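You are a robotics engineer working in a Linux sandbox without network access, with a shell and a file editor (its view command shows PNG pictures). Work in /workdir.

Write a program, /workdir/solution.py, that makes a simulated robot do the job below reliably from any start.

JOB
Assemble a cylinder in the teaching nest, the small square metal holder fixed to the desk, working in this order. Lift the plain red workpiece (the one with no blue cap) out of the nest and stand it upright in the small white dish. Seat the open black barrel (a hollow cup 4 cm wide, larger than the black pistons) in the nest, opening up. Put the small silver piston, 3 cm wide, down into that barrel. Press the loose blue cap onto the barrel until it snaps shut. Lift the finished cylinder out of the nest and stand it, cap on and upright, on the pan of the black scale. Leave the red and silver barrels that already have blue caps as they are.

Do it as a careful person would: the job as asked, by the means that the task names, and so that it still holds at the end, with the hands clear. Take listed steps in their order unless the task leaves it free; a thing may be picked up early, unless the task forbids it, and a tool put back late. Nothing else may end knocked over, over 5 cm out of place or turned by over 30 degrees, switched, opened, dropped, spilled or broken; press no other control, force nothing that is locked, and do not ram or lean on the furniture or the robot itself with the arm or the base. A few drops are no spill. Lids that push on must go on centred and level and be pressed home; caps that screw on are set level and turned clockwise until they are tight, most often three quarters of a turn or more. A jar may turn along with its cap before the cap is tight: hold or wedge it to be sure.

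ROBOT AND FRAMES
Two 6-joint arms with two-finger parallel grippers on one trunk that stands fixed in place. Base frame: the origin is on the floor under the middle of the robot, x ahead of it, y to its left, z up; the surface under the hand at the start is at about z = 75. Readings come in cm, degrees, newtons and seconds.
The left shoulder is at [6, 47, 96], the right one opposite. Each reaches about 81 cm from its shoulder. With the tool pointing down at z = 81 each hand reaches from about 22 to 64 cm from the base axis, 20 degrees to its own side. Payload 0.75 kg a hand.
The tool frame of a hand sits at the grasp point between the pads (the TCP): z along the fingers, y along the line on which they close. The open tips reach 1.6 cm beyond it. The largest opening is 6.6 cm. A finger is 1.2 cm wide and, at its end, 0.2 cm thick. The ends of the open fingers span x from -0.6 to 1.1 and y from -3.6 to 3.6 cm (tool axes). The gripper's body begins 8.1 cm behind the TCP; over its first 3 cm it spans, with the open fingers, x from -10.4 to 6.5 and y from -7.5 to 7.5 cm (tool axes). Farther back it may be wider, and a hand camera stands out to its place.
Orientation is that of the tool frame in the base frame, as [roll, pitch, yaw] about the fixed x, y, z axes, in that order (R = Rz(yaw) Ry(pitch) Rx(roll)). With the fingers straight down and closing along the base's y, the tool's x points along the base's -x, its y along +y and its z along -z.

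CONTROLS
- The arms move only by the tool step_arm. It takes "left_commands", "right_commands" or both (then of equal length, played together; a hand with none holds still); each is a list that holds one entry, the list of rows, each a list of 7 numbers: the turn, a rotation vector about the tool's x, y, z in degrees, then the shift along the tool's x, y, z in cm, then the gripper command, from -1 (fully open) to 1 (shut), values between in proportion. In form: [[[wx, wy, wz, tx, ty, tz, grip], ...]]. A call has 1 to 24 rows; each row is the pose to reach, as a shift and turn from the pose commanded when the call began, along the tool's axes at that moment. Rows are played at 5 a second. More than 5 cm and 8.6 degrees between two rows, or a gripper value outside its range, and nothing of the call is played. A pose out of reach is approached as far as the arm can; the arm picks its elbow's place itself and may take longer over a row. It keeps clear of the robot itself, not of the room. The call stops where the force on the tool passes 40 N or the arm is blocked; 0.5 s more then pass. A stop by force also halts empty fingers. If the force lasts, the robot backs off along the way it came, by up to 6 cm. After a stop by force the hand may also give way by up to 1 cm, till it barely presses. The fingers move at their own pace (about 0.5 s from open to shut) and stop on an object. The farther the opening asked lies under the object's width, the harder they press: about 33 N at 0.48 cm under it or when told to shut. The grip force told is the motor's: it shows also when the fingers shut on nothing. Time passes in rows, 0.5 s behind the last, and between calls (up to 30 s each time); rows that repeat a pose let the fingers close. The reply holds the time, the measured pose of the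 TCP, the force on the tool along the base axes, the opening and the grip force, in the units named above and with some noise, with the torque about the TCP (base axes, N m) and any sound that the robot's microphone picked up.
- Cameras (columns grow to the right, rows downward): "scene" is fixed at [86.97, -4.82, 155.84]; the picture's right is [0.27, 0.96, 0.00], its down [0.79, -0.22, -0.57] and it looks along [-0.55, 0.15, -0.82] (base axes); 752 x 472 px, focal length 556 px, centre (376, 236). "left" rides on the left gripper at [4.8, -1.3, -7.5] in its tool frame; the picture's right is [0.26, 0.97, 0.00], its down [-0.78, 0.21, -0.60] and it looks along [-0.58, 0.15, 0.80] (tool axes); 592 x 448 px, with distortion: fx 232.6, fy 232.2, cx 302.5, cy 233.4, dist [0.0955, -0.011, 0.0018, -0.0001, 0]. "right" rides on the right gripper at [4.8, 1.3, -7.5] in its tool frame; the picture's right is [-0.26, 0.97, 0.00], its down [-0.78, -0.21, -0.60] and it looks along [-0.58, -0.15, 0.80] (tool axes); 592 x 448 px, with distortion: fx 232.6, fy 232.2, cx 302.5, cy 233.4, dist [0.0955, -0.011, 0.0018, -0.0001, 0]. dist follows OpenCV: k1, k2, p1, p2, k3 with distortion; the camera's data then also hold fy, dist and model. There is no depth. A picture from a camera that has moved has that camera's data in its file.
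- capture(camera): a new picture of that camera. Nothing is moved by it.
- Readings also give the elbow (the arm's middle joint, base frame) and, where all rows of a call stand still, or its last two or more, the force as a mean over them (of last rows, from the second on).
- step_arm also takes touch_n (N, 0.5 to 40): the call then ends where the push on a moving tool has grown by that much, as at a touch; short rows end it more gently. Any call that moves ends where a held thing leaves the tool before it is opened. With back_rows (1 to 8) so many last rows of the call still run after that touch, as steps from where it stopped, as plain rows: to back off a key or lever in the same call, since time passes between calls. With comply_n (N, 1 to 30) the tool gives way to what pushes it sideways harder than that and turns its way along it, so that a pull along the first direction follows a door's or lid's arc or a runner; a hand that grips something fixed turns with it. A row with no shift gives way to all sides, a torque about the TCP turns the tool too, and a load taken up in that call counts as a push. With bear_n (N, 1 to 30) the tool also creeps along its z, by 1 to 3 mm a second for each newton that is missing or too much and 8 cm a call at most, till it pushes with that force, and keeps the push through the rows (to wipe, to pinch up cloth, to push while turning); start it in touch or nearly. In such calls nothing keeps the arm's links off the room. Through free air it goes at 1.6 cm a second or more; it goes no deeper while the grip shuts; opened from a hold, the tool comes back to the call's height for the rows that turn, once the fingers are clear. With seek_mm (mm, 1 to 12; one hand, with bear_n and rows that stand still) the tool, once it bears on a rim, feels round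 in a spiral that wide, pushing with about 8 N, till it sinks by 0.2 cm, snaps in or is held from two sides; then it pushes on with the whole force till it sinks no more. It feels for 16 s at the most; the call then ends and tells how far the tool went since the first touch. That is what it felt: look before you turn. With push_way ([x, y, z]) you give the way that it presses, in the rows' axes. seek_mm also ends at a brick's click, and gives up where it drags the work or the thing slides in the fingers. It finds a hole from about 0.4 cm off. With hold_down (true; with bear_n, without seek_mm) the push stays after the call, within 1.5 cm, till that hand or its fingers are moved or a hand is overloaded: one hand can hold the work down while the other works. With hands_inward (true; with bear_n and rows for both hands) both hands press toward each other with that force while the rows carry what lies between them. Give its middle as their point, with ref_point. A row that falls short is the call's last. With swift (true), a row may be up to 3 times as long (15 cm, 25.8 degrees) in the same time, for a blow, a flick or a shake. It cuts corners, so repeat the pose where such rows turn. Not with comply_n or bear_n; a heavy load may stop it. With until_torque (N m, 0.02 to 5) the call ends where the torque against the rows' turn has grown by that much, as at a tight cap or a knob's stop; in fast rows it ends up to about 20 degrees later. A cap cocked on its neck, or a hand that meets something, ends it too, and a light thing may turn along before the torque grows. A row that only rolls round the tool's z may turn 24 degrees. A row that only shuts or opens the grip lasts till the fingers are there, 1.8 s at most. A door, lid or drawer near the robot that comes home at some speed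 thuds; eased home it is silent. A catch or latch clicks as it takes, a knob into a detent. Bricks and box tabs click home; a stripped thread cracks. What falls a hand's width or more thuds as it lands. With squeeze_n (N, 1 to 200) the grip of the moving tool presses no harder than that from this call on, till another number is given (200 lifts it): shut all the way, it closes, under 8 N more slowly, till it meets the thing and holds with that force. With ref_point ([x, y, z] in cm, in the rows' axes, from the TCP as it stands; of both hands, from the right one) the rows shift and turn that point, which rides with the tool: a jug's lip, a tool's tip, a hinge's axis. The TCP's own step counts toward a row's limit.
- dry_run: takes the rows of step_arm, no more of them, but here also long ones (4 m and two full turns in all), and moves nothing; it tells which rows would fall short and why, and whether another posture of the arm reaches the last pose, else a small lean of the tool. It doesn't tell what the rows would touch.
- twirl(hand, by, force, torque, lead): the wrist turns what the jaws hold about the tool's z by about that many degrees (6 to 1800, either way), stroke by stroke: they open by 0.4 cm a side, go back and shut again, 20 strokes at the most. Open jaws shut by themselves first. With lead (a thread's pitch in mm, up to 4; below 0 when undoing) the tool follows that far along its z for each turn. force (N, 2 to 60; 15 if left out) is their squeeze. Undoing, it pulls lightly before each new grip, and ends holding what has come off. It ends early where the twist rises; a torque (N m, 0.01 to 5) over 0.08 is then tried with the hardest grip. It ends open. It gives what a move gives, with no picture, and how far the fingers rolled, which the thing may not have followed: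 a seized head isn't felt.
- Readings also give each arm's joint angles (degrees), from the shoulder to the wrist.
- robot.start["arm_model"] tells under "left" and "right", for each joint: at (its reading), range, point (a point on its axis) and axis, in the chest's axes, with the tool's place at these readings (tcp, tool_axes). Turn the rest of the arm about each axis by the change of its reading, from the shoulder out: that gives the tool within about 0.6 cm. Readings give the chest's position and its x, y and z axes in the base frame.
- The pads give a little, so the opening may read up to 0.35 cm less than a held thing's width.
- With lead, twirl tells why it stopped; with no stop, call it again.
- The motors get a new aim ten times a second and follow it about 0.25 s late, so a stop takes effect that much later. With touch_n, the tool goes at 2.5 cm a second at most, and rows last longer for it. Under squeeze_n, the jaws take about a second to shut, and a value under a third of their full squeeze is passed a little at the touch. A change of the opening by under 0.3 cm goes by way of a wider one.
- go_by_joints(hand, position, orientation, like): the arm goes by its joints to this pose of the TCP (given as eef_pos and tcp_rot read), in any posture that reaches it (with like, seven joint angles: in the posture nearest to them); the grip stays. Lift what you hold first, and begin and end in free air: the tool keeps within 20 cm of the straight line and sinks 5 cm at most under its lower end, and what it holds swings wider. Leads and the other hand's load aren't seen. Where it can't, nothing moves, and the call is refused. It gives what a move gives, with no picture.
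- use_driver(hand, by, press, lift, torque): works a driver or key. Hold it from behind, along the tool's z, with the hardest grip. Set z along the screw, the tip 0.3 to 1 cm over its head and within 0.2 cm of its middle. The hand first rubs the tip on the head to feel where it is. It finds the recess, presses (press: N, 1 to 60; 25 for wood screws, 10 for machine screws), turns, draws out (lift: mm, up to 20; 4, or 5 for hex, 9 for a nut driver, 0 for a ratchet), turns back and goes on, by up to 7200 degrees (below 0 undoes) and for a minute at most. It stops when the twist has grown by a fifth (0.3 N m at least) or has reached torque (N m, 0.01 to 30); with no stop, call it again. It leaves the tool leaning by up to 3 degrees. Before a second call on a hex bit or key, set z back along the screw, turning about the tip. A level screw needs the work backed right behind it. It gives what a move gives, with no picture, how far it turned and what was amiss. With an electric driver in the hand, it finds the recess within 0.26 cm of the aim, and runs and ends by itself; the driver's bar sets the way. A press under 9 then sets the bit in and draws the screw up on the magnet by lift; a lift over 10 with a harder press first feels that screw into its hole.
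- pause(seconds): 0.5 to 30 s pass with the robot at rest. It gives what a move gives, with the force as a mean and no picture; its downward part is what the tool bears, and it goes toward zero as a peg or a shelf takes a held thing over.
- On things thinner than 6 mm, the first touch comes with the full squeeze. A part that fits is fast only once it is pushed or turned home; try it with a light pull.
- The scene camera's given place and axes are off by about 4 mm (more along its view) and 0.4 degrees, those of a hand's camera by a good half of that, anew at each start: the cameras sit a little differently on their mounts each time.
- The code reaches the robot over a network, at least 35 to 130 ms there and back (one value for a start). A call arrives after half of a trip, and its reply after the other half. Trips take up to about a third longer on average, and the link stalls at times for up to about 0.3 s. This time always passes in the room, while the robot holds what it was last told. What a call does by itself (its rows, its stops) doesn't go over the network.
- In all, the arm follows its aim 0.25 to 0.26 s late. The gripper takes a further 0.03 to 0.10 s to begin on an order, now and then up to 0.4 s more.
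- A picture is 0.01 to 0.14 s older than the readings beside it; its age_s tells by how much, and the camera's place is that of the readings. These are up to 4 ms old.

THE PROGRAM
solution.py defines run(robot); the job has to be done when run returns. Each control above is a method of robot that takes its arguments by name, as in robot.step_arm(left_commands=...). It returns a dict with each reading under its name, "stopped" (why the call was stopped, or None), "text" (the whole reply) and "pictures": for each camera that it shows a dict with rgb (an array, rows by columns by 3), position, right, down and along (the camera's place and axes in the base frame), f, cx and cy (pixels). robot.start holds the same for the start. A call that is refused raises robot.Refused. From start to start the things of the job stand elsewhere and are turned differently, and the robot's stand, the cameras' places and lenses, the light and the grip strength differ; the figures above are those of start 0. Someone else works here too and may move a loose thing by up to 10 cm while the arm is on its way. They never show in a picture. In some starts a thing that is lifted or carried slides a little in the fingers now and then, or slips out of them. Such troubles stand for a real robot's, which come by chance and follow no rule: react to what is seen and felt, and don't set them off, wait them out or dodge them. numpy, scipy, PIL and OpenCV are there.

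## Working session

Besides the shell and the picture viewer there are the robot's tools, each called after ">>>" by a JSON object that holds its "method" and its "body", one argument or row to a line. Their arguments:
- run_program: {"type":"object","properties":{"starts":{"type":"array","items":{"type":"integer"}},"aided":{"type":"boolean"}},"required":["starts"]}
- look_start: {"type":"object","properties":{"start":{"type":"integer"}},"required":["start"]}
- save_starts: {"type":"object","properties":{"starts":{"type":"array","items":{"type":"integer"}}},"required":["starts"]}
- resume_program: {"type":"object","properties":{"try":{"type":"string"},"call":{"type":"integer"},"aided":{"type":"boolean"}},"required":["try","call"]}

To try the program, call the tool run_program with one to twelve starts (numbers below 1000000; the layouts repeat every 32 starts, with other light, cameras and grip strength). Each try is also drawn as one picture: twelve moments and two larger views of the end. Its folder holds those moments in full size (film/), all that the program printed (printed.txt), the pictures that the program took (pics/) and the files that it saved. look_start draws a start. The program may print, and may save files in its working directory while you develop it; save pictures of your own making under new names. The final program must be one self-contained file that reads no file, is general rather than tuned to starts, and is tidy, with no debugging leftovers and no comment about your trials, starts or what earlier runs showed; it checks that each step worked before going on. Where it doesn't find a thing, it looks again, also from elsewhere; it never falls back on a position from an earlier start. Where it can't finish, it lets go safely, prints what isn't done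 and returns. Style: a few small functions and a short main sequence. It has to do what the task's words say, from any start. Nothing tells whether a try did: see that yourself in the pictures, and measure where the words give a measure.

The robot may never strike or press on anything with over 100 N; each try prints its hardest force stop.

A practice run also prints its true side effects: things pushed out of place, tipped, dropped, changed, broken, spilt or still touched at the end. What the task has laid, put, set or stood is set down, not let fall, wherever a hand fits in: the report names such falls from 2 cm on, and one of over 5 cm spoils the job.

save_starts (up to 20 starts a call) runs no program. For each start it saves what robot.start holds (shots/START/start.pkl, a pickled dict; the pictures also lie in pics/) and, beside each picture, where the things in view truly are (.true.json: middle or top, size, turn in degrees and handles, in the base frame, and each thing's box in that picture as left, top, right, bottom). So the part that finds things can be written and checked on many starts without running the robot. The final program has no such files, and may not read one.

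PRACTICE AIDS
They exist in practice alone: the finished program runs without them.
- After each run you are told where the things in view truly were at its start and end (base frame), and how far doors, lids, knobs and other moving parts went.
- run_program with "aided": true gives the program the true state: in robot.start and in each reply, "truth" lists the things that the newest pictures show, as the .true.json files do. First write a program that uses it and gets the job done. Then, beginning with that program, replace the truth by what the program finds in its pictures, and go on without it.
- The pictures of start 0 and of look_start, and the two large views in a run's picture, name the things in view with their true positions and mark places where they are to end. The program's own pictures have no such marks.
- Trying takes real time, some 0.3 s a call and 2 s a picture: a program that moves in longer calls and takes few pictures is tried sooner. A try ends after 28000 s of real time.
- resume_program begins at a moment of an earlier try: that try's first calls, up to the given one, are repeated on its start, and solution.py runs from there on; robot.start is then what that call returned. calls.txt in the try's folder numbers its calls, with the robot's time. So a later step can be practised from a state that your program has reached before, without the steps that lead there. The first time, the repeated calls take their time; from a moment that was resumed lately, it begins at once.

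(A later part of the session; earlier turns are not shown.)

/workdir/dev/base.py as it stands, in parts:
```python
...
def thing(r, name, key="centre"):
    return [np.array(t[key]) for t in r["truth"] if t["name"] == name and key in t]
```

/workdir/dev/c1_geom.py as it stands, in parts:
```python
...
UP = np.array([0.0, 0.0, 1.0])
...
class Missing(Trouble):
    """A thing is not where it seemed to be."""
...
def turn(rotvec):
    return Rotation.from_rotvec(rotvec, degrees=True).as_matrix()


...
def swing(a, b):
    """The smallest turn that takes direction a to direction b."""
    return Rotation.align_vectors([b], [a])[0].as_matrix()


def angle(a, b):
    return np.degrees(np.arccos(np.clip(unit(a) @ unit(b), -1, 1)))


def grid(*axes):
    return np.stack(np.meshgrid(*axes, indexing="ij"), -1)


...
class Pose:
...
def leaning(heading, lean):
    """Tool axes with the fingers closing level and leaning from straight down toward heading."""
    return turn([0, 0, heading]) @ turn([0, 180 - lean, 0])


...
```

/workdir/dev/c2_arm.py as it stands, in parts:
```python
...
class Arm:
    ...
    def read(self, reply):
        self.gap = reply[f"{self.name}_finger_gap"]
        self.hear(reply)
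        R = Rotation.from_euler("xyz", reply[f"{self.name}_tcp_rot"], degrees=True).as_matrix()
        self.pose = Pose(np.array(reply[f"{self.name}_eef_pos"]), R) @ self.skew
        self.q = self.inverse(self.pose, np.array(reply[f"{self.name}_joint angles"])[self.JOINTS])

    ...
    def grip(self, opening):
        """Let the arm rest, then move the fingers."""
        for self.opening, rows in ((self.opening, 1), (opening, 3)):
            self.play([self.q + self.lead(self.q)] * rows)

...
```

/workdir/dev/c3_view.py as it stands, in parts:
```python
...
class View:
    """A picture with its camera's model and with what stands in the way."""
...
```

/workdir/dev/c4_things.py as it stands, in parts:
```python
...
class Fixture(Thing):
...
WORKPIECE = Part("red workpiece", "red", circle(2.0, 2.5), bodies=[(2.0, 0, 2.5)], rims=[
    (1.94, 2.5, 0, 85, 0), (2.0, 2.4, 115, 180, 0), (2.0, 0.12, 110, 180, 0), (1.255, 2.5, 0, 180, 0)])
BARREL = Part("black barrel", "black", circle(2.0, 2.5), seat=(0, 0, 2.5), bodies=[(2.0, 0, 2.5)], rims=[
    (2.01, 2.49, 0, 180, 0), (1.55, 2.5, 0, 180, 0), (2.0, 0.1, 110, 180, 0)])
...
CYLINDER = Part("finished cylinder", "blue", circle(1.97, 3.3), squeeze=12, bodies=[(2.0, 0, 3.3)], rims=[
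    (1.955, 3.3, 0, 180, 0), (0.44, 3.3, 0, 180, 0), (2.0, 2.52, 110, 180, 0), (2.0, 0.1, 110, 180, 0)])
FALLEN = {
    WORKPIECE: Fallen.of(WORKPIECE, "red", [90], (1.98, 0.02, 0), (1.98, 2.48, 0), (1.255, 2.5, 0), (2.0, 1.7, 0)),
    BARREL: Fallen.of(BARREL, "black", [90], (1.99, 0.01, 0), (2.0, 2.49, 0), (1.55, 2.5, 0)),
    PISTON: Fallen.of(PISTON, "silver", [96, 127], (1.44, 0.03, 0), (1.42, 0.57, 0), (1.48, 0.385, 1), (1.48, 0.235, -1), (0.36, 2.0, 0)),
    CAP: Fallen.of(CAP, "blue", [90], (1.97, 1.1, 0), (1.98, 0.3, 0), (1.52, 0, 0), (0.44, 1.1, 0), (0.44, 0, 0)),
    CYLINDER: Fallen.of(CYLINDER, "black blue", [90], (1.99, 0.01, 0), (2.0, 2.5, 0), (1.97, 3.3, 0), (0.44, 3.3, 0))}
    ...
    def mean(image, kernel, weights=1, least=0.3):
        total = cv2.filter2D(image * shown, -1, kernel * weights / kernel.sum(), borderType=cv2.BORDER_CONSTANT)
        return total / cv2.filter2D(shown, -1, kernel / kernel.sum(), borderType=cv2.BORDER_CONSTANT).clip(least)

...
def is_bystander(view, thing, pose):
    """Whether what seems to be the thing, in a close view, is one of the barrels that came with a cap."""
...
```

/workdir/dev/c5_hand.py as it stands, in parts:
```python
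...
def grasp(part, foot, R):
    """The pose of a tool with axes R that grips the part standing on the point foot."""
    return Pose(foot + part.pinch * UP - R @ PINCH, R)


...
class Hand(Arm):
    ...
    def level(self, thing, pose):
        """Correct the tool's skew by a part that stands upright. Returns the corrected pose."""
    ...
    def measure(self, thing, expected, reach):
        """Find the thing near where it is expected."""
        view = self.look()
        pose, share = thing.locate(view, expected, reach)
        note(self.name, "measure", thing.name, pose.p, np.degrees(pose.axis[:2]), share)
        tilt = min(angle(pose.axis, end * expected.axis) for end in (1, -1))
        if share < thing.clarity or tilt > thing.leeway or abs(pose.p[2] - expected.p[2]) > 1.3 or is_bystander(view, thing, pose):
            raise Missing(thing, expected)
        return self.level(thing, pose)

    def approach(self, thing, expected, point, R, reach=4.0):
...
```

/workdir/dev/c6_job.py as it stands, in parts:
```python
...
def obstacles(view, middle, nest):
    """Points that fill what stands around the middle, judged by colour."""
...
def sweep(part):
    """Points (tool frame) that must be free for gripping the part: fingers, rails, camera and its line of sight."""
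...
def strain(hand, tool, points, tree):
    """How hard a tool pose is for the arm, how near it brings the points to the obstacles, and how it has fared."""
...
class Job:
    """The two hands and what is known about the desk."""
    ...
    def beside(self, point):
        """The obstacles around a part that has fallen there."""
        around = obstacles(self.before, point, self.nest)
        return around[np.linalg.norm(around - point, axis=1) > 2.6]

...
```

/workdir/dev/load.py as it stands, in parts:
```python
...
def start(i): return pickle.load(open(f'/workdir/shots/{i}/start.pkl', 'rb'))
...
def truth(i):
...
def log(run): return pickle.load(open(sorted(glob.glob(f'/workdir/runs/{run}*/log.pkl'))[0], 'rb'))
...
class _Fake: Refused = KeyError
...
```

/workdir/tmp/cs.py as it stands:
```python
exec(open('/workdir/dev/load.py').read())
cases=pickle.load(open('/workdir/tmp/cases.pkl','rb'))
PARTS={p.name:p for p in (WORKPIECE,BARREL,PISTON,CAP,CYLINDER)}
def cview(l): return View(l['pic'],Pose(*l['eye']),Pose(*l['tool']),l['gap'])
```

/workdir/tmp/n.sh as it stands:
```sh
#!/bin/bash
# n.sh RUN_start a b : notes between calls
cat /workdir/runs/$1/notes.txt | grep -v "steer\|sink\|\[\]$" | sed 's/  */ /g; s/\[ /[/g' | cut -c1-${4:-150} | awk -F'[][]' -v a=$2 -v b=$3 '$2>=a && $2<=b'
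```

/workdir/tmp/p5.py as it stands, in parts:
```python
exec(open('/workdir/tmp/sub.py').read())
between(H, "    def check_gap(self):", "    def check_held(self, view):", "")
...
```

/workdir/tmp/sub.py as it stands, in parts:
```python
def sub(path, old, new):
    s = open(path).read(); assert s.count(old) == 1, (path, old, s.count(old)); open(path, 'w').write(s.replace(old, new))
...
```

```bash
cd /workdir && sed -n 172,184p runs/028_start46/calls.txt | cut -c1-200; grep -l "pop" runs/*/notes.txt; python3 - <<'E'
exec(open('/workdir/dev/load.py').read())
L=log('028_start46')
print(np.array(L[180]['kw']['left_commands'][0]))
import glob,os
for d in sorted(glob.glob('runs/02*_start*')):
    try: L=pickle.load(open(d+'/log.pkl','rb'))
    except: continue
    for i,e in enumerate(L):
        if 'pop' in str(e['r'].get('heard')): print(d,i,e['call'],e['r'].get('heard'),e['kw'].get('squeeze_n'),[ (e['r'].get(h+'_finger_gap'),e['r'].get(h+'_gripper_force'),e['r'].get(h+'_eef_pos'),e['r'].get(h+'_tcp_rot')) for h in ('left','right') if h+'_commands' in e['kw']])
E
```

```text
172 279.5 s step_arm
173 279.6 s capture
174 281.3 s step_arm
175 282.9 s step_arm
176 283.8 s step_arm
177 285.1 s step_arm
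178 287.3 s step_arm
179 287.4 s capture
180 289.9 s step_arm
181 290.7 s go_by_joints
182 292.5 s step_arm
183 296.9 s step_arm
184 297.0 s capture
runs/027_start0/notes.txt
[[ 0.01  0.14  0.13 -0.09 -0.07 -0.    1.  ]
 [ 0.    0.14  0.13 -0.21 -0.07 -0.14  1.  ]
 [-0.04  0.41  0.01  0.75  1.29 -0.44  1.  ]
 [ 0.23  1.15  0.03  1.53  2.41 -0.92  1.  ]
 [-0.15  0.9   0.03  2.03  3.71 -1.44  1.  ]
 [ 0.06  1.46  0.02  2.8   4.79 -1.97  1.  ]
 [-0.31  1.27 -0.01  3.38  6.02 -2.52  1.  ]
 [-0.23  1.59 -0.05  4.14  7.09 -3.09  1.  ]
 [-0.52  1.51 -0.11  4.81  8.22 -3.68  1.  ]
 [-0.56  1.67 -0.17  5.56  9.26 -4.28  1.  ]
 [-0.79  1.65 -0.26  6.3  10.3  -4.91  1.  ]
 [-0.91  1.71 -0.34  7.06 11.31 -5.55  1.  ]
 [-1.14  1.68 -0.45  7.85 12.27 -6.21  1.  ]
 [-1.32  1.68 -0.56  8.64 13.22 -6.87  1.  ]
 [-1.58  1.62 -0.69  9.43 14.12 -7.58  1.  ]
 [-1.79  1.58 -0.81 10.24 15.   -8.29  1.  ]
 [-2.12  1.48 -0.96 11.04 15.84 -9.04  1.  ]
 [-2.36  1.41 -1.1  11.85 16.65 -9.79  1.  ]
 [-1.61  2.37 -1.43 12.75 16.35 -8.88  1.  ]
 [-1.61  2.37 -1.43 12.75 16.35 -8.88  1.  ]
 [-1.61  2.37 -1.43 12.75 16.35 -8.88  1.  ]
 [-1.61  2.37 -1.43 12.75 16.35 -8.88  1.  ]]
runs/023_start11 158 step_arm pop None [(3.89, 33.2, [48.82, -0.29, 81.9], [-178.6, 32.7, 147.1])]
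runs/023_start12 172 step_arm pop None [(3.78, 31.7, [43.92, -1.07, 82.85], [-178.4, 15.4, -129.7])]
runs/023_start12 189 step_arm pop None [(3.92, 32.3, [43.14, -2.02, 82.12], [176.8, 23.5, 126.6])]
runs/023_start4 174 step_arm pop None [(3.85, 33.1, [48.41, 3.95, 82.61], [-176.4, 23.3, 137.6])]
runs/023_start8 164 step_arm pop None [(3.92, 28.1, [49.01, -4.99, 82.1], [-178.1, 38.9, 112.7])]
runs/025_start19 181 step_arm pop 12 [(3.84, 11.2, [52.28, 22.53, 80.01], [179.5, 15.6, 151.8])]
runs/027_start0 550 step_arm pop 12 [(3.87, 10.0, [57.51, 23.11, 81.15], [-177.3, 16.8, 153.7])]
```

```bash
cd /workdir && cat > tmp/x1.py <<'E'
import sys, pickle
run, idx, hand, sq = sys.argv[1], int(sys.argv[2]), sys.argv[3], float(sys.argv[4])
L=pickle.load(open(f'/workdir/runs/{run}/log.pkl','rb'))
rows=L[idx]['kw'][hand+'_commands']
open('/workdir/solution.py','w').write(f'''
def run(robot):
    r = robot.step_arm(squeeze_n={sq}, {hand}_commands={rows!r})
    print(r["stopped"], r["{hand}_finger_gap"], r["{hand}_gripper_force"], r["{hand}_eef_pos"], r.get("heard"))
''')
E
python3 tmp/x1.py 028_start46 180 left 200
```

```text
(no output)
```

>>> {"method": "resume_program", "body": {
  "try": "028_start46",
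  "call": 179
}}

```text
start 46: the program ran to its end; ended at 290 s after 1 calls; force stops 0; side effects: none; picture: runs/029_start46/film.png
truly, at the start (base frame, cm): red workpiece middle [53.5, -6.5, 80.0], turned -90.0 degrees; white weighing dish top [38.8, 0.7, 75.2], turned -31.0 degrees; black cylinder barrel middle [61.9, -21.0, 76.2], turned 92.0 degrees; teaching nest on the desk top [53.5, -6.5, 78.8], turned -90.0 degrees; silver piston middle [64.7, -8.5, 76.4], turned -90.0 degrees; black cylinder barrel top [61.9, -21.0, 75.3], turned 92.0 degrees; parts scale pan top [63.8, 13.0, 76.8], turned -90.0 degrees; white weighing dish middle [38.8, 0.7, 75.6], turned -31.0 degrees; blue barrel cap middle [55.0, -24.0, 77.8], turned -90.0 degrees; blue barrel cap middle [55.0, -16.0, 77.8], turned -90.0 degrees; parts scale tare button middle [53.4, 7.5, 76.9], slid to -0.0 (shut 0.0, open 0.2); red cylinder barrel middle [55.0, -24.0, 76.2], turned -90.0 degrees; silver cylinder barrel middle [55.0, -16.0, 76.2], turned -90.0 degrees; marker pen middle [59.0, 0.0, 75.9], turned -2.0 degrees; parts scale middle [62.0, 13.0, 75.9], turned -90.0 degrees; grey workpiece pallet middle [59.5, -40.0, 75.6], turned -90.0 degrees
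truly, at the end (base frame, cm): black cylinder barrel middle [53.1, -5.7, 80.6], turned 109.0 degrees; teaching nest on the desk top [53.5, -6.5, 78.8], turned -90.0 degrees; black cylinder barrel top [53.1, -5.5, 79.7], turned 109.0 degrees; parts scale pan top [63.8, 13.0, 76.8], turned -90.0 degrees; blue barrel cap middle [53.1, -6.2, 82.0], turned -87.0 degrees; marker pen middle [59.0, 0.0, 75.9], turned -2.0 degrees; parts scale tare button middle [53.4, 7.5, 76.9], slid to -0.0 (shut 0.0, open 0.2); parts scale middle [62.0, 13.0, 75.9], turned -90.0 degrees; black piston middle [69.3, -8.6, 76.4], turned -90.0 degrees; yellow piston tray middle [67.0, -11.1, 75.8], turned -90.0 degrees; blue barrel cap middle [55.0, -16.0, 77.8], turned -90.0 degrees; silver cylinder barrel middle [55.0, -16.0, 76.2], turned -90.0 degrees; white weighing dish middle [39.0, 1.0, 75.6], turned -31.0 degrees; black piston middle [69.3, -13.6, 76.4], turned -90.0 degrees; blue barrel cap middle [55.0, -24.0, 77.8], turned -90.0 degrees; red cylinder barrel middle [55.0, -24.0, 76.2], turned -90.0 degrees
truly, parts that move: parts scale tare button slides from 0 (shut) to 2 (open) mm: -0 at the start, -0 to -0 on the way, -0 at the end; feed key slides from 0 (shut) to 2 (open) mm: -0 at the start, -0 to -0 on the way, -0 at the end
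stopped in row 10 (left hand): the held thing left the tool; the commanded pose is now the measured one 0.0 25.7 [56.96, 0.82, 85.37] None
```

```bash
cd /workdir && tmp/n.sh 028_start46 170 215; echo; tmp/n.sh 028_start45 218 260; python3 - <<'E'
exec(open('/workdir/dev/load.py').read())
for run in ('028_start45','028_start36','027_start5'):
    L=log(run); last=None
    for i,e in enumerate(L):
        for t in e['r'].get('truth',[]) or []:
            if t['name']=='marker pen':
                k={a:b for a,b in t.items() if a not in('box','name')}
                s=str({a:b for a,b in k.items() if a in ('centre','turn','turn_deg','yaw','axes','tilt')})
                if s!=last: print(run,i,k); last=s
E
```

```text
[171] left follow finished cylinder [53.52 -6.38 78.08] [-0.04 0.15] 0.82 skew [1.84 -3.88 -1.93]
[173] left follow finished cylinder [53.46 -6.4 78.11] [-0.06 0.17] 0.78 skew [1.82 -3.73 -1.9 ]
[175] grasp [-0.04 0.05 0.11]
[179] left held [1.93 0.03 2.67] [-0.71 -0.02 -0.71] 0.86 3.94
[180] TROUBLE the left arm was stopped: stopped in row 9 (left hand): the held thing left the tool; the commanded pose is now the measured one
[184] left measure finished cylinder [61.92 13. 77. ] [0. 0.] 0
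[186] left measure finished cylinder [61.92 13. 77. ] [0. 0.] 0
[186] TROUBLE the finished cylinder is not at [61.9 13. 77. ]
[189] sight scale [(0.95, 0.95, [61.9, 13.0, 75.2])]
[190] plan finished cylinder right [(1.0, 28, [40.0, 45.0, 67.0, 1.0, 40.0, -1.0])]
[193] stray finished cylinder [53.96 -6.28 81. ] [52.63 -6.6 80.57] 0.28 0.86
[193] plan finished cylinder left [(4.4, 46, [50.0, 59.0, 51.0, -5.0, 28.0, 3.0]), (2.7, 46, [39.0, 54.0, 65.0, -47.0, 37.0, 70.0])]
[197] left measure finished cylinder [52.84 -7.05 78.26] [-1.14 -0.58] 0.79
[199] left follow finished cylinder [52.93 -7.07 78.25] [-0.07 -0.1 ] 0.84 skew [2.7 -3.23 -2.74]
[201] left follow finished cylinder [52.88 -7.07 78.25] [-0.23 0.01] 0.87 skew [2.78 -3.26 -2.83]
[205] left follow finished cylinder [52.85 -7.11 78.24] [-0.06 0.16] 0.86 skew [2.9 -3.1 -2.94]
[206] grasp [0.02 0.06 0.06]
[210] left held [1.85 -0.02 2.52] [-0.72 0.01 -0.7 ] 0.87 3.94
[211] TROUBLE the left arm was stopped: stopped in row 9 (left hand): the held thing left the tool; the commanded pose is now the measured one
[215] left measure finished cylinder [61.92 13. 77. ] [0. 0.] 0

[218] left follow finished cylinder [48.62 -1.12 78.56] [0.09 0.16] 0.77 skew [1.48 -2.27 -0.77]
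[220] left follow finished cylinder [48.61 -1.1 78.54] [-0.21 0.21] 0.81 skew [1.32 -2.21 -0.69]
[222] left follow finished cylinder [48.6 -1.08 78.54] [0.05 -0.01] 0.78 skew [1.34 -1.91 -0.69]
[222] grasp [0.09 -0.07 0.05]
[226] left held [1.39 -0.01 2.87] [-0.47 0. -0.88] 0.9 3.93
[227] TROUBLE the left arm was stopped: stopped in row 11 (left hand): the held thing left the tool; the commanded pose is now the measured one
[231] left measure finished cylinder [56.89 16.23 77. ] [0. 0.] 0
[233] left measure finished cylinder [56.89 16.23 77. ] [0. 0.] 0
[233] TROUBLE the finished cylinder is not at [56.9 16.2 77. ]
[236] sight scale [(0.73, 0.73, [56.9, 16.2, 75.2])]
[237] plan finished cylinder left [(2.2, 34, [35.0, 51.0, 66.0, 34.0, 47.0, -74.0])]
[239] stray finished cylinder [51. 5.5 76.3] [50.55 3.83 76.5 ] 6.84 0.87
[239] plan finished cylinder left [(16.1, 46, [32.0, 60.0, 56.0, 50.0, 58.0, -99.0]), (2.8, 46, [40.0, 43.0, 87.0, -65.0, 30.0, 92.0])]
[241] left measure finished cylinder [50.36 3.81 74.99] [2.35 6.25] 0.86
[243] left follow finished cylinder [50.7 4.28 74.41] [0.05 1.71] 0.29 skew [0.83 4.69 -0.07]
[244] left measure finished cylinder [50.7 4.37 74.85] [-0.05 0.34] 0.83
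[246] left follow finished cylinder [50.66 4.12 74.86] [0.06 0.42] 0.78 skew [0.92 5.01 -0.16]
[253] left follow finished cylinder [50.69 4. 74.85] [-0.2 0.1] 0.77 skew [0.95 5.43 -0.19]
[255] grasp [-0.05 0.04 -0.06]
[259] left held [1.8 -0.03 2.44] [-0.71 0.01 -0.71] 0.85 3.93
028_start45 0 {'centre': [54.0, 5.0, 75.9], 'size': [13.5, 2.0, 1.8], 'yaw': -2.0, 'tilt': 0, 'foot_top_z': [75.0, 76.8]}
028_start45 227 {'centre': [54.3, 8.3, 75.8], 'size': [13.5, 2.0, 1.8], 'yaw': 0.0, 'tilt': 162, 'foot_top_z': [74.6, 77.1]}
028_start36 0 {'centre': [54.0, 10.0, 75.9], 'size': [13.5, 2.0, 1.8], 'yaw': -2.0, 'tilt': 0, 'foot_top_z': [75.0, 76.8]}
028_start36 214 {'centre': [54.2, 13.7, 75.8], 'size': [13.5, 2.0, 1.8], 'yaw': -1.0, 'tilt': 145, 'foot_top_z': [74.4, 77.2]}
027_start5 0 {'centre': [54.0, 5.0, 75.9], 'size': [13.5, 2.0, 1.8], 'yaw': -2.0, 'tilt': 0, 'foot_top_z': [75.0, 76.8]}
027_start5 458 {'centre': [54.5, 5.3, 76.0], 'size': [13.5, 2.0, 1.8], 'yaw': -12.0, 'tilt': 108, 'foot_top_z': [74.7, 77.3]}
027_start5 459 {'centre': [54.5, 5.3, 76.0], 'size': [13.5, 2.0, 1.8], 'yaw': -13.0, 'tilt': 108, 'foot_top_z': [74.7, 77.3]}
```

```bash
cd /workdir && cat dev/e11.py; cat > tmp/s2.py <<'E'
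exec(open('/workdir/dev/load.py').read())
import glob,os
for d in sorted(glob.glob(f'runs/{sys.argv[1]}_start*')):
    L=pickle.load(open(d+'/log.pkl','rb')); first_={}; out={}
    for i,e in enumerate(L):
        for t in e['r'].get('truth',[]) or []:
            if 'centre' not in t or t['name'] in('blue barrel cap','red workpiece','black cylinder barrel','silver piston','black piston'): continue
            f=first_.setdefault(t['name'],t)
            dp=np.linalg.norm(np.array(t['centre'])-f['centre']); dy=(t['yaw']-f['yaw']+90)%180-90; dt=t.get('tilt',0)-f.get('tilt',0)
            if dp>1 or abs(dy)>10 or abs(dt)>10: out.setdefault(t['name'],[i]); out[t['name']][1:]=[round(dp,1),dy,dt]
    print(os.path.basename(d),len(L),out, open(d+'/printed.txt').read().strip().split('\n')[-1][:60])
E
python3 tmp/s2.py 027
```

```text
NAMES = {WORKPIECE: "red workpiece", BARREL: "black cylinder barrel", PISTON: "silver piston", CAP: "blue barrel cap", CYLINDER: "black cylinder barrel"}
def feasible(hand, tool):
    try: q = hand.posture(tool)
    except Trouble: return False
    return np.all(np.abs(q - hand.limits.mean(0)) < np.ptp(hand.limits, 0) / 2 - 8) and q[4] > 25 and np.linalg.norm(tool @ [0, 0, -20] - hand.shoulder) < 57
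_bring, _views = Hand.bring, Job.views
TODO = []; RNG = []
def bring(self, base, expected, R):
    part, rng = self.part, RNG[0]
    if part in TODO:
        TODO.remove(part)
        seat = expected @ base.seat; R2 = self.carrying(seat, R, part.tilt).R
        goal = Pose(seat - R2 @ [4.0, 0, 6.8], R2)
        a, b = self.q, self.posture(goal)
        for _ in range(200):
            tool = self.forward(a + rng.uniform(0.25, 0.95) * (b - a))[0]
            extra = rng.choice([0, -1, 1]) * rng.uniform(15, 40)
            tool = Pose(tool.p, turn(extra * tool.R[:, 1]) @ tool.R)
            tool = tool + UP * max(0, 84.5 - tool.p[2], 83 - (tool @ BODY)[:, 2].min())
            if feasible(self, tool) and np.linalg.norm((tool.p - JOBS[-1].nest)[:2]) > 4:
                self.travel(tool)
                note("DROP", part.name, tool.p, extra)
                self.grip(min(6.6, part.width + 2)); self.move(self.pose + 3 * UP); self.grip(0)
                break
    return _bring(self, base, expected, R)
Hand.bring = bring
def views(self):
    for v in _views(self):
        note("VIEW", [(t["name"][:14], t["centre"], t.get("tilt")) for t in self.robot.truth or [] if t["name"] in NAMES.values() and "centre" in t and t["centre"][2] != 77.8])
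        yield v
Job.views = views
def main(robot):
    RNG.append(np.random.default_rng(int(robot.start["pictures"]["scene"]["rgb"].sum())))
    TODO.extend([WORKPIECE, BARREL, PISTON, CAP, CYLINDER])
    _run(robot)
_run = run
run = dev(main)Traceback (most recent call last):
  File "/workdir/tmp/s2.py", line 9, in <module>
    dp=np.linalg.norm(np.array(t['centre'])-f['centre']); dy=(t['yaw']-f['yaw']+90)%180-90; dt=t.get('tilt',0)-f.get('tilt',0)
                                                              ~^^^^^^^
KeyError: 'yaw'
```

```bash
cd /workdir && python3 - <<'E'
exec(open('/workdir/dev/load.py').read())
for i in range(20):
    T=truth(i); N=np.array(T['teaching nest on the desk top']['top'])
    print(i,N[:2],{k:(np.array(T[k]['centre'])-N)[:2].round(1).tolist() for k in ('white weighing dish','black cylinder barrel','marker pen','parts scale') if k in T})
E
```

```text
0 [48.5  3.5] {'white weighing dish': [-9.8, 7.5], 'black cylinder barrel': [10.5, -14.6], 'marker pen': [5.5, 6.5], 'parts scale': [8.5, 19.5]}
1 [48.5 -6.5] {'white weighing dish': [-10.1, 7.6], 'black cylinder barrel': [8.4, -18.4], 'parts scale': [8.5, 19.5]}
2 [48.5 -6.5] {'white weighing dish': [-19.1, 17.2], 'black cylinder barrel': [8.3, -17.2], 'marker pen': [5.5, 6.5], 'parts scale': [8.5, 19.5]}
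3 [48.5 -6.5] {'white weighing dish': [-19.8, 8.0], 'black cylinder barrel': [8.5, -18.6], 'marker pen': [5.5, 6.5], 'parts scale': [8.5, 19.5]}
4 [48.5  3.5] {'white weighing dish': [-9.5, 21.3], 'black cylinder barrel': [9.4, -15.0], 'marker pen': [5.5, 6.5], 'parts scale': [8.5, 19.5]}
5 [48.5 -1.5] {'white weighing dish': [-15.6, 3.7], 'black cylinder barrel': [8.3, -16.1], 'marker pen': [5.5, 6.5], 'parts scale': [8.5, 19.5]}
6 [53.5 -6.5] {'white weighing dish': [-8.2, -0.2], 'black cylinder barrel': [10.3, -16.5], 'marker pen': [5.5, 6.5], 'parts scale': [8.5, 19.5]}
7 [48.5 -1.5] {'white weighing dish': [-17.2, 9.5], 'black cylinder barrel': [8.1, -16.2], 'marker pen': [5.5, 6.5], 'parts scale': [8.5, 19.5]}
8 [48.5 -6.5] {'white weighing dish': [-8.5, 14.1], 'black cylinder barrel': [10.3, -16.5], 'marker pen': [5.5, 6.5], 'parts scale': [8.5, 19.5]}
9 [43.5 -1.5] {'white weighing dish': [-13.9, 8.2], 'black cylinder barrel': [23.0, -18.0], 'marker pen': [5.5, 6.5], 'parts scale': [8.5, 19.5]}
10 [48.5 -6.5] {'white weighing dish': [-13.6, 23.1], 'black cylinder barrel': [10.0, -14.4], 'marker pen': [5.5, 6.5], 'parts scale': [8.5, 19.5]}
11 [48.5 -1.5] {'white weighing dish': [-9.7, 14.9], 'black cylinder barrel': [7.1, -16.1], 'marker pen': [5.5, 6.5], 'parts scale': [8.5, 19.5]}
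12 [43.5 -1.5] {'white weighing dish': [-20.4, 2.7], 'black cylinder barrel': [7.5, -17.1], 'marker pen': [5.5, 6.5], 'parts scale': [8.5, 19.5]}
13 [48.5 -1.5] {'white weighing dish': [-20.0, 4.1], 'black cylinder barrel': [7.7, -16.5], 'marker pen': [5.5, 6.5], 'parts scale': [8.5, 19.5]}
14 [53.5 -6.5] {'white weighing dish': [-14.7, 7.2], 'black cylinder barrel': [8.4, -14.5], 'marker pen': [5.5, 6.5], 'parts scale': [8.5, 19.5]}
15 [43.5 -1.5] {'white weighing dish': [-11.2, 18.6], 'black cylinder barrel': [8.7, -16.9], 'marker pen': [5.5, 6.5], 'parts scale': [8.5, 19.5]}
16 [48.5 -6.5] {'white weighing dish': [-13.9, 22.7], 'black cylinder barrel': [23.6, -19.2], 'marker pen': [5.5, 6.5], 'parts scale': [8.5, 19.5]}
17 [48.5 -1.5] {'white weighing dish': [-22.3, 13.4], 'black cylinder barrel': [21.9, -23.4], 'marker pen': [5.5, 6.5], 'parts scale': [8.5, 19.5]}
18 [48.5 -1.5] {'white weighing dish': [-13.0, 20.7], 'black cylinder barrel': [7.7, -15.2], 'marker pen': [5.5, 6.5], 'parts scale': [8.5, 19.5]}
19 [43.5  3.5] {'white weighing dish': [-16.2, 11.5], 'black cylinder barrel': [10.2, -18.6], 'marker pen': [5.5, 6.5], 'parts scale': [8.5, 19.5]}
```

```bash
cd /workdir && sed -i "s/t\['yaw'\]-f\['yaw'\]/t.get('yaw',0)-f.get('yaw',0)/" tmp/s2.py && python3 tmp/s2.py 027; for d in runs/027_start*; do echo $d $(grep DROP $d/notes.txt | sed 's/  */ /g' | cut -c1-60 | tr '\n' ';'); done
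```

```text
027_start0 597 {'yellow piston tray': [324, np.float64(1.5), 2.0, 0]} The cylinder is assembled and stands on the scale.
027_start1 441 {} Not done: put the piston into the barrel; press the cap onto
027_start10 490 {'white weighing dish': [29, np.float64(1.5), 5.0, 0], 'yellow piston tray': [342, np.float64(2.5), -14.0, 3], 'marker pen': [392, np.float64(1.2), 22.0, 36]} Not done: press the cap onto the barrel; stand the cylinder 
027_start11 710 {'reject bin': [291, np.float64(1.9), 5.0, 0]} Not done: put the piston into the barrel; press the cap onto
027_start2 422 {} Not done: stand the red workpiece in the dish; seat the barr
027_start3 704 {} Not done: press the cap onto the barrel; stand the cylinder 
027_start4 471 {} Not done: seat the barrel in the nest; put the piston into t
027_start5 747 {'marker pen': [458, np.float64(0.6), -11.0, 108]} Not done: stand the cylinder on the scale
027_start6 561 {} Not done: put the piston into the barrel; press the cap onto
027_start7 351 {'silver cylinder barrel': [320, np.float64(1.6), -4.0, 0]} Not done: put the piston into the barrel; press the cap onto
027_start8 293 {} Not done: seat the barrel in the nest; put the piston into t
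027_start9 282 {} Setback: the right arm does not reach [45.6  2.2 83.5]
runs/027_start0 [21] DROP red workpiece [42.65 7.53 84.5 ] 0.0;[90] DROP black barrel [54.18 -3.88 84.5 ] 0.0;[162] DROP silver piston [56.16 1.3 88.72] -35.95;[281] DROP loose blue cap [55.25 -4.48 87.01] -25.51;[517] DROP finished cylinder [57.26 19.39 84.83] 0.0;
runs/027_start1 [20] DROP red workpiece [40.77 1.86 84.5 ] 0.0;[149] DROP black barrel [52.29 -9.8 85.1 ] 0.0;[336] DROP silver piston [56.04 -5.76 84.5 ] 0.0;
runs/027_start10 [27] DROP red workpiece [38.73 11.97 84.5 ] 20.45;[90] DROP black barrel [ 53.47 -11.69 84.5 ] 0.0;[184] DROP silver piston [55.24 -6.59 84.5 ] 0.0;[216] DROP loose blue cap [ 61.05 -17.34 84.5 ] 0.0;
runs/027_start11 [23] DROP red workpiece [44.72 6.28 84.78] -33.07;[93] DROP black barrel [51.45 -5.38 84.94] 0.0;[199] DROP silver piston [54.57 -0.95 87.99] -37.87;
runs/027_start2 [21] DROP red workpiece [31.46 10.21 84.5 ] 0.0;
runs/027_start3 [24] DROP red workpiece [41.84 -1.39 84.5 ] 0.0;[130] DROP black barrel [ 54.47 -13.62 84.5 ] 0.0;[194] DROP silver piston [54.19 -5.07 84.5 ] 0.0;[263] DROP loose blue cap [ 57.62 -12.36 84.8 ] 0.0;
runs/027_start4 [23] DROP red workpiece [43.6 19.04 84.5 ] -35.08;[91] DROP black barrel [55.22 -7.15 84.5 ] 0.0;
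runs/027_start5 [23] DROP red workpiece [41.85 1.14 84.5 ] 0.0;[89] DROP black barrel [53.47 -7.65 84.5 ] 0.0;[152] DROP silver piston [52.55 0.07 85.17] 0.0;[345] DROP loose blue cap [ 60.44 -11.78 84.5 ] 0.0;[456] DROP finished cylinder [54.7 9.18 84.7 ] 0.0;
runs/027_start6 [24] DROP red workpiece [49.22 -6.26 84.5 ] 0.0;[164] DROP black barrel [ 59.04 -14.28 84.5 ] 0.0;[229] DROP silver piston [59.85 -5.75 84.5 ] 0.0;
runs/027_start7 [24] DROP red workpiece [42.03 3.11 84.5 ] 0.0;[89] DROP black barrel [51.83 -7.27 84.6 ] 0.0;[160] DROP silver piston [54.18 -1.08 84.56] 0.0;
runs/027_start8 [21] DROP red workpiece [46.11 -1.23 84.67] 0.0;[127] DROP black barrel [ 53.17 -10.21 84.6 ] -16.21;
runs/027_start9 [23] DROP red workpiece [37.14 4.26 84.5 ] 0.0;[89] DROP black barrel [56.37 -9.71 85.29] -30.74;[156] DROP silver piston [50.1 -1.6 84.5] 0.0;
```

```bash
cd /workdir && tmp/n.sh 028_start36 80 135 190; python3 - <<'E'
exec(open('/workdir/dev/load.py').read())
L=log('028_start36'); last=None
for i,e in enumerate(L):
    for t in e['r'].get('truth',[]) or []:
        if t['name']=='silver cylinder barrel' and 'centre' in t and t['centre']!=last: print(i,t['centre']); last=t['centre']
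E
```

```text
[80] sight silver piston [(0.66, 0.66, [59.6, 0.8, 75.2]), (0.16, 0.16, [47.8, 24.0, 75.2]), (0.16, 0.16, [47.8, 20.3, 75.2])]
[80] plan silver piston left [(15.9, 46, [36.0, 64.0, 48.0, 33.0, 30.0, -43.0]), (0.5, 22, [45.0, 45.0, 66.0, 4.0, 50.0, -2.0])]
[83] left measure silver piston [60.87 1.74 76.54] [-4.49 4.71] 0.79
[85] left measure silver piston [61.53 1.62 76.66] [-5.21 5.52] 0.68
[85] TROUBLE the silver piston is not at [59.6 0.8 75.2]
[89] sight silver piston [(0.16, 0.16, [47.8, 24.0, 75.2]), (0.15, 0.15, [47.8, 20.6, 75.2]), (0.15, 0.15, [47.8, 22.5, 75.2])]
[93] plan silver piston right [(0.0, 4, [43.0, 11.0, 134.0, 2.0, 31.0, -1.0])]
[96] stray silver piston [27.5 -26.5 76.3] [28.87 -23.59 76.33] 50.35 0.07
[96] plan silver piston left [(0.0, 4, [50.0, 29.0, 102.0, 4.0, 48.0, -3.0])]
[99] stray silver piston [32.75 13.75 76.3 ] [34.53 12.7 77.04] 59.12 0.15
[99] plan silver piston left [(0.0, 4, [27.0, 12.0, 131.0, 5.0, 35.0, -5.0])]
[101] stray silver piston [32.5 32.25 76.3 ] [36.53 34.47 75.51] 92.02 0.21
[101] sight silver piston [(0.16, 0.16, [47.8, 24.0, 75.2]), (0.16, 0.16, [47.8, 20.3, 75.2]), (0.15, 0.15, [47.8, 22.5, 75.2])]
[103] sight silver piston [(0.3, 0.3, [62.2, -1.5, 75.2]), (0.16, 0.16, [49.5, 23.3, 75.2]), (0.15, 0.15, [49.3, 21.7, 75.2])]
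[103] plan silver piston right [(27.2, 52, [39.0, 63.0, 55.0, 6.0, 10.0, -5.0]), (3.9, 28, [50.0, 53.0, 52.0, 1.0, 47.0, -1.0])]
[107] right measure silver piston [59.15 1.37 75.91] [-1.73 0.17] 0.59
[109] right follow silver piston [58.89 1.51 75.87] [0.29 0.76] 0.32 skew [0.06 0.87 0.4 ]
[110] right measure silver piston [59.16 2.12 75.42] [1.41 -1.93] 0.93
[112] right follow silver piston [59.31 1.92 75.4 ] [0.09 -0.16] 0.81 skew [1.52 0.99 -1.48]
[121] right follow silver piston [59.33 1.89 75.41] [-0.12 0.27] 0.67 skew [1.63 1.01 -1.62]
[123] grasp [0.06 -0.01 0.11]
[127] right held [1.62 -0.01 2.17] [-0.76 0.01 -0.65] 0.91 0.64
[129] right held [1.64 0.02 2.2 ] [-0.76 -0.01 -0.65] 0.9 0.61
[129] right measure black barrel [47.94 3.56 79.26] [4.43 4.31] 0.38
[131] right held [1.63 0.02 2.21] [-0.76 -0.01 -0.65] 0.9 0.61
[131] right measure black barrel [48.15 3.41 78.6 ] [-0.77 1.7 ] 0.77
[133] right held [1.65 0.02 2.17] [-0.76 -0.01 -0.65] 0.88 0.61
[133] right follow black barrel [47.97 3.76 78.66] [0.65 2.16] 0.73 skew [0.83 0.63 -1.12]
[135] right held [1.66 0.02 2.15] [-0.76 -0.01 -0.65] 0.87 0.61
[135] right follow black barrel [48. 3.87 78.63] [0.26 1.5 ] 0.7 skew [0.52 -0.2 -0.97]
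0 [50.0, -6.0, 76.2]
113 [50.0, -5.9, 76.4]
114 [50.1, -5.9, 76.4]
115 [50.1, -5.8, 76.3]
116 [50.0, -5.7, 76.3]
117 [49.9, -5.6, 76.4]
118 [49.9, -5.5, 76.4]
119 [49.8, -5.0, 76.2]
120 [50.1, -5.5, 76.2]
122 [50.7, -6.0, 76.3]
123 [50.4, -5.8, 76.3]
125 [50.4, -5.8, 76.2]
```

```bash
cd /workdir && mkdir -p dev/old/v028 && cp dev/c[0-9]_*.py dev/old/v028/ && cat tmp/sub.py && python3 - <<'E'
exec(open('/workdir/tmp/sub.py').read())
sub(H,'''        if share < thing.clarity or tilt > thing.leeway or abs(pose.p[2] - expected.p[2]) > 1.3 or is_bystander(view, thing, pose):
            raise Missing(thing, expected)
        return self.level(thing, pose)
''','''        if share >= thing.clarity and tilt < thing.leeway and not is_bystander(view, thing, pose):
            pose = self.level(thing, pose)
            if abs(pose.p[2] - expected.p[2]) < 1.3:
                return pose
        raise Missing(thing, expected)
''')
sub(A,'(opening, 3))','(opening, 6))')
E
cat tmp/d3.py | head -50
```

```text
def sub(path, old, new):
    s = open(path).read(); assert s.count(old) == 1, (path, old, s.count(old)); open(path, 'w').write(s.replace(old, new))
def between(path, a, b, new):
    s = open(path).read(); i = s.index(a); j = s.index(b, i) if b else len(s); open(path, 'w').write(s[:i] + new + s[j:])
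G, A, V, T, H, J = ['/workdir/dev/' + n for n in 'c1_geom.py c2_arm.py c3_view.py c4_things.py c5_hand.py c6_job.py'.split()]
exec(open('tmp/cs.py').read())
from multiprocessing import Pool
cv2.setNumThreads(1)
def one(a):
    k,j=a; c=cases[k]; v=cview(c['looks'][j]); m=FALLEN[PARTS[c['part']]]
    mid=np.r_[c['true']['centre'][:2]+np.random.default_rng(k).uniform(-1.2,1.2,2),76.5]; t=time.time()
    pose,share=m.locate(v,Pose(mid),2.7)
    return pose.p,pose.R,share,time.time()-t
jobs=[(k,j) for k,c in enumerate(cases) for j in (0,2) if len(sys.argv)<2 or sys.argv[1] in c['part']]
with Pool(2) as P: res=P.map(one,jobs,1)
ims=[]
for (k,j),(p,R,share,t) in zip(jobs,res):
    c=cases[k]; m=FALLEN[PARTS[c['part']]]; tilt=angle(R[:,2],UP); err=p+R[:,2]*0.7*('pis' in c['part'])-c['true']['centre']
    ok=abs(tilt-c['true']['tilt'])<14 and np.linalg.norm(err)<2.2
    if not ok or share<0.55 or abs(err[2])>0.7:
        print(k,j,c['part'][-9:],c['true']['tilt'],'-> %.0f share %.2f'%(tilt,share),err,'' if ok else 'BAD')
        ims.append(draw(cview(c['looks'][j]),[(m.outline,Pose(p,R))],k=2,text=f"{k},{j} {c['true']['tilt']} {tilt:.0f}"))
print(np.mean([r[3] for r in res])); sheet(ims[:30],6)
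```

```bash
cd /workdir && cat > tmp/g4.py <<'E'
exec(open('dev/load.py').read())
from multiprocessing import Pool
from dataclasses import replace
cv2.setNumThreads(1)
def holds2(hand, part, pose, around, endwise):
    points, tree = sweep(part), cKDTree(around)
    for heading, lean in grid(range(0, 360, 20), range(-46, 66, 5)).reshape(-1, 2):
        R = leaning(heading, lean)
        along = (R[:, 1] @ pose.axis) * pose.axis
        closing = along if endwise else R[:, 1] - along
        if np.linalg.norm(closing) > 0.89:
            R = swing(R[:, 1], closing) @ R
            cost = strain(hand, grasp(part, pose.p, R), points, tree)
            if cost < np.inf: yield cost + (lean / 60) ** 2 + (R[2, 1] / 0.15) ** 2, R
def one(k):
    rng=np.random.default_rng(k); i=k%20
    r=_Fake(); r.start=start(i); job=Job(r); T=truth(i); N=np.array(T['teaching nest on the desk top']['top']); job.nest=N
    job.before=View(r.start['pictures']['scene'])
    part,a,b=[(CYLINDER,N,N+[8.5,19.5,0]),(BARREL,np.array(T['black cylinder barrel']['centre']),N),(WORKPIECE,N,np.array(T['white weighing dish']['centre']))][k%3]
    m=FALLEN[part]; allob=None
    for _ in range(300):
        p=a+(b-a)*rng.uniform(0,1)+rng.normal(0,2.5,3); p[2]=77
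        ob=obstacles(job.before,p,N); ob=ob[ob[:,2]>75.5]
        if not len(ob) or np.linalg.norm((ob-p)[:,:2],axis=1).min()>1.8: break
    pose=Pose(p,turn([0,0,rng.uniform(0,360)])@turn([90,0,0])); around=job.beside(p)
    out=[]
    for endwise in (0,1):
        mm=replace(m,width=np.ptp(m.bodies[:,1:])) if endwise else m
        o=[(c,h.name,angle(R[:,2],-UP)) for h in job.hands for c,R in holds2(h,mm,pose,around,endwise)]
        out.append(min(o,default=(np.inf,'',0)))
    return k,part.name[-8:],(p-N)[:2].round(0),out
with Pool(2) as P: res=P.map(one,range(90),1)
for k,n,d,o in res:
    if o[0][0]>12: print(k,n,d,' | '.join('%.0f %s %.0f'%x for x in o))
a=np.array([[o[0][0],o[1][0]] for *_,o in res]); print([(t,(a[:,0]<t).mean().round(2),(a.min(1)<t).mean().round(2)) for t in (5,12,25,50)])
E
time python3 tmp/g4.py
```

```text
7 k barrel [ 6. -0.] 104 right 24 | 98 left 34
8 orkpiece [-6.  1.] 15 right 49 | 1 left 31
10 k barrel [ 5. -5.] 15 right 46 | 6 right 14
20 orkpiece [-4.  5.] 12 left 59 | 0 left 11
21 cylinder [4. 7.] 68 right 34 | 1 left 54
24 cylinder [5. 4.] 68 left 14 | 3 left 49
27 cylinder [5. 4.] 40 right 31 | 91 left 24
28 k barrel [ 4. -5.] 79 right 4 | 6 right 24
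31 k barrel [ 4. -6.] 47 right 14 | 39 left 46
33 cylinder [5. 5.] 56 right 34 | 88 left 19
36 cylinder [3. 7.] 23 left 59 | 8 right 21
40 k barrel [ 0. -6.] 126 left 24 | 1 right 24
42 cylinder [2. 8.] 19 right 29 | 0 left 31
46 k barrel [ 6. -7.] inf  0 | 0 right 29
51 cylinder [6. 3.] 75 left 29 | 129 right 39
57 cylinder [4. 5.] 104 right 39 | 6 left 46
58 k barrel [ 4. -4.] 74 left 39 | 32 right 36
64 k barrel [ 4. -5.] 18 left 26 | 30 right 36
66 cylinder [2. 6.] 49 right 29 | 21 left 59
67 k barrel [ 5. -5.] 52 left 41 | 21 right 19
70 k barrel [ 4. -7.] 22 right 4 | 0 right 16
78 cylinder [5. 7.] 23 right 41 | 0 left 29
85 k barrel [ 5. -4.] 12 right 46 | 40 right 24
86 orkpiece [-6.  2.] 27 right 29 | 2 left 34
87 cylinder [6. 1.] 60 left 54 | 93 right 41
[(5, np.float64(0.6), np.float64(0.78)), (12, np.float64(0.72), np.float64(0.88)), (25, np.float64(0.82), np.float64(0.92)), (50, np.float64(0.87), np.float64(0.96))]
real	1m5.160s
user	1m59.228s
sys	0m1.480s
```

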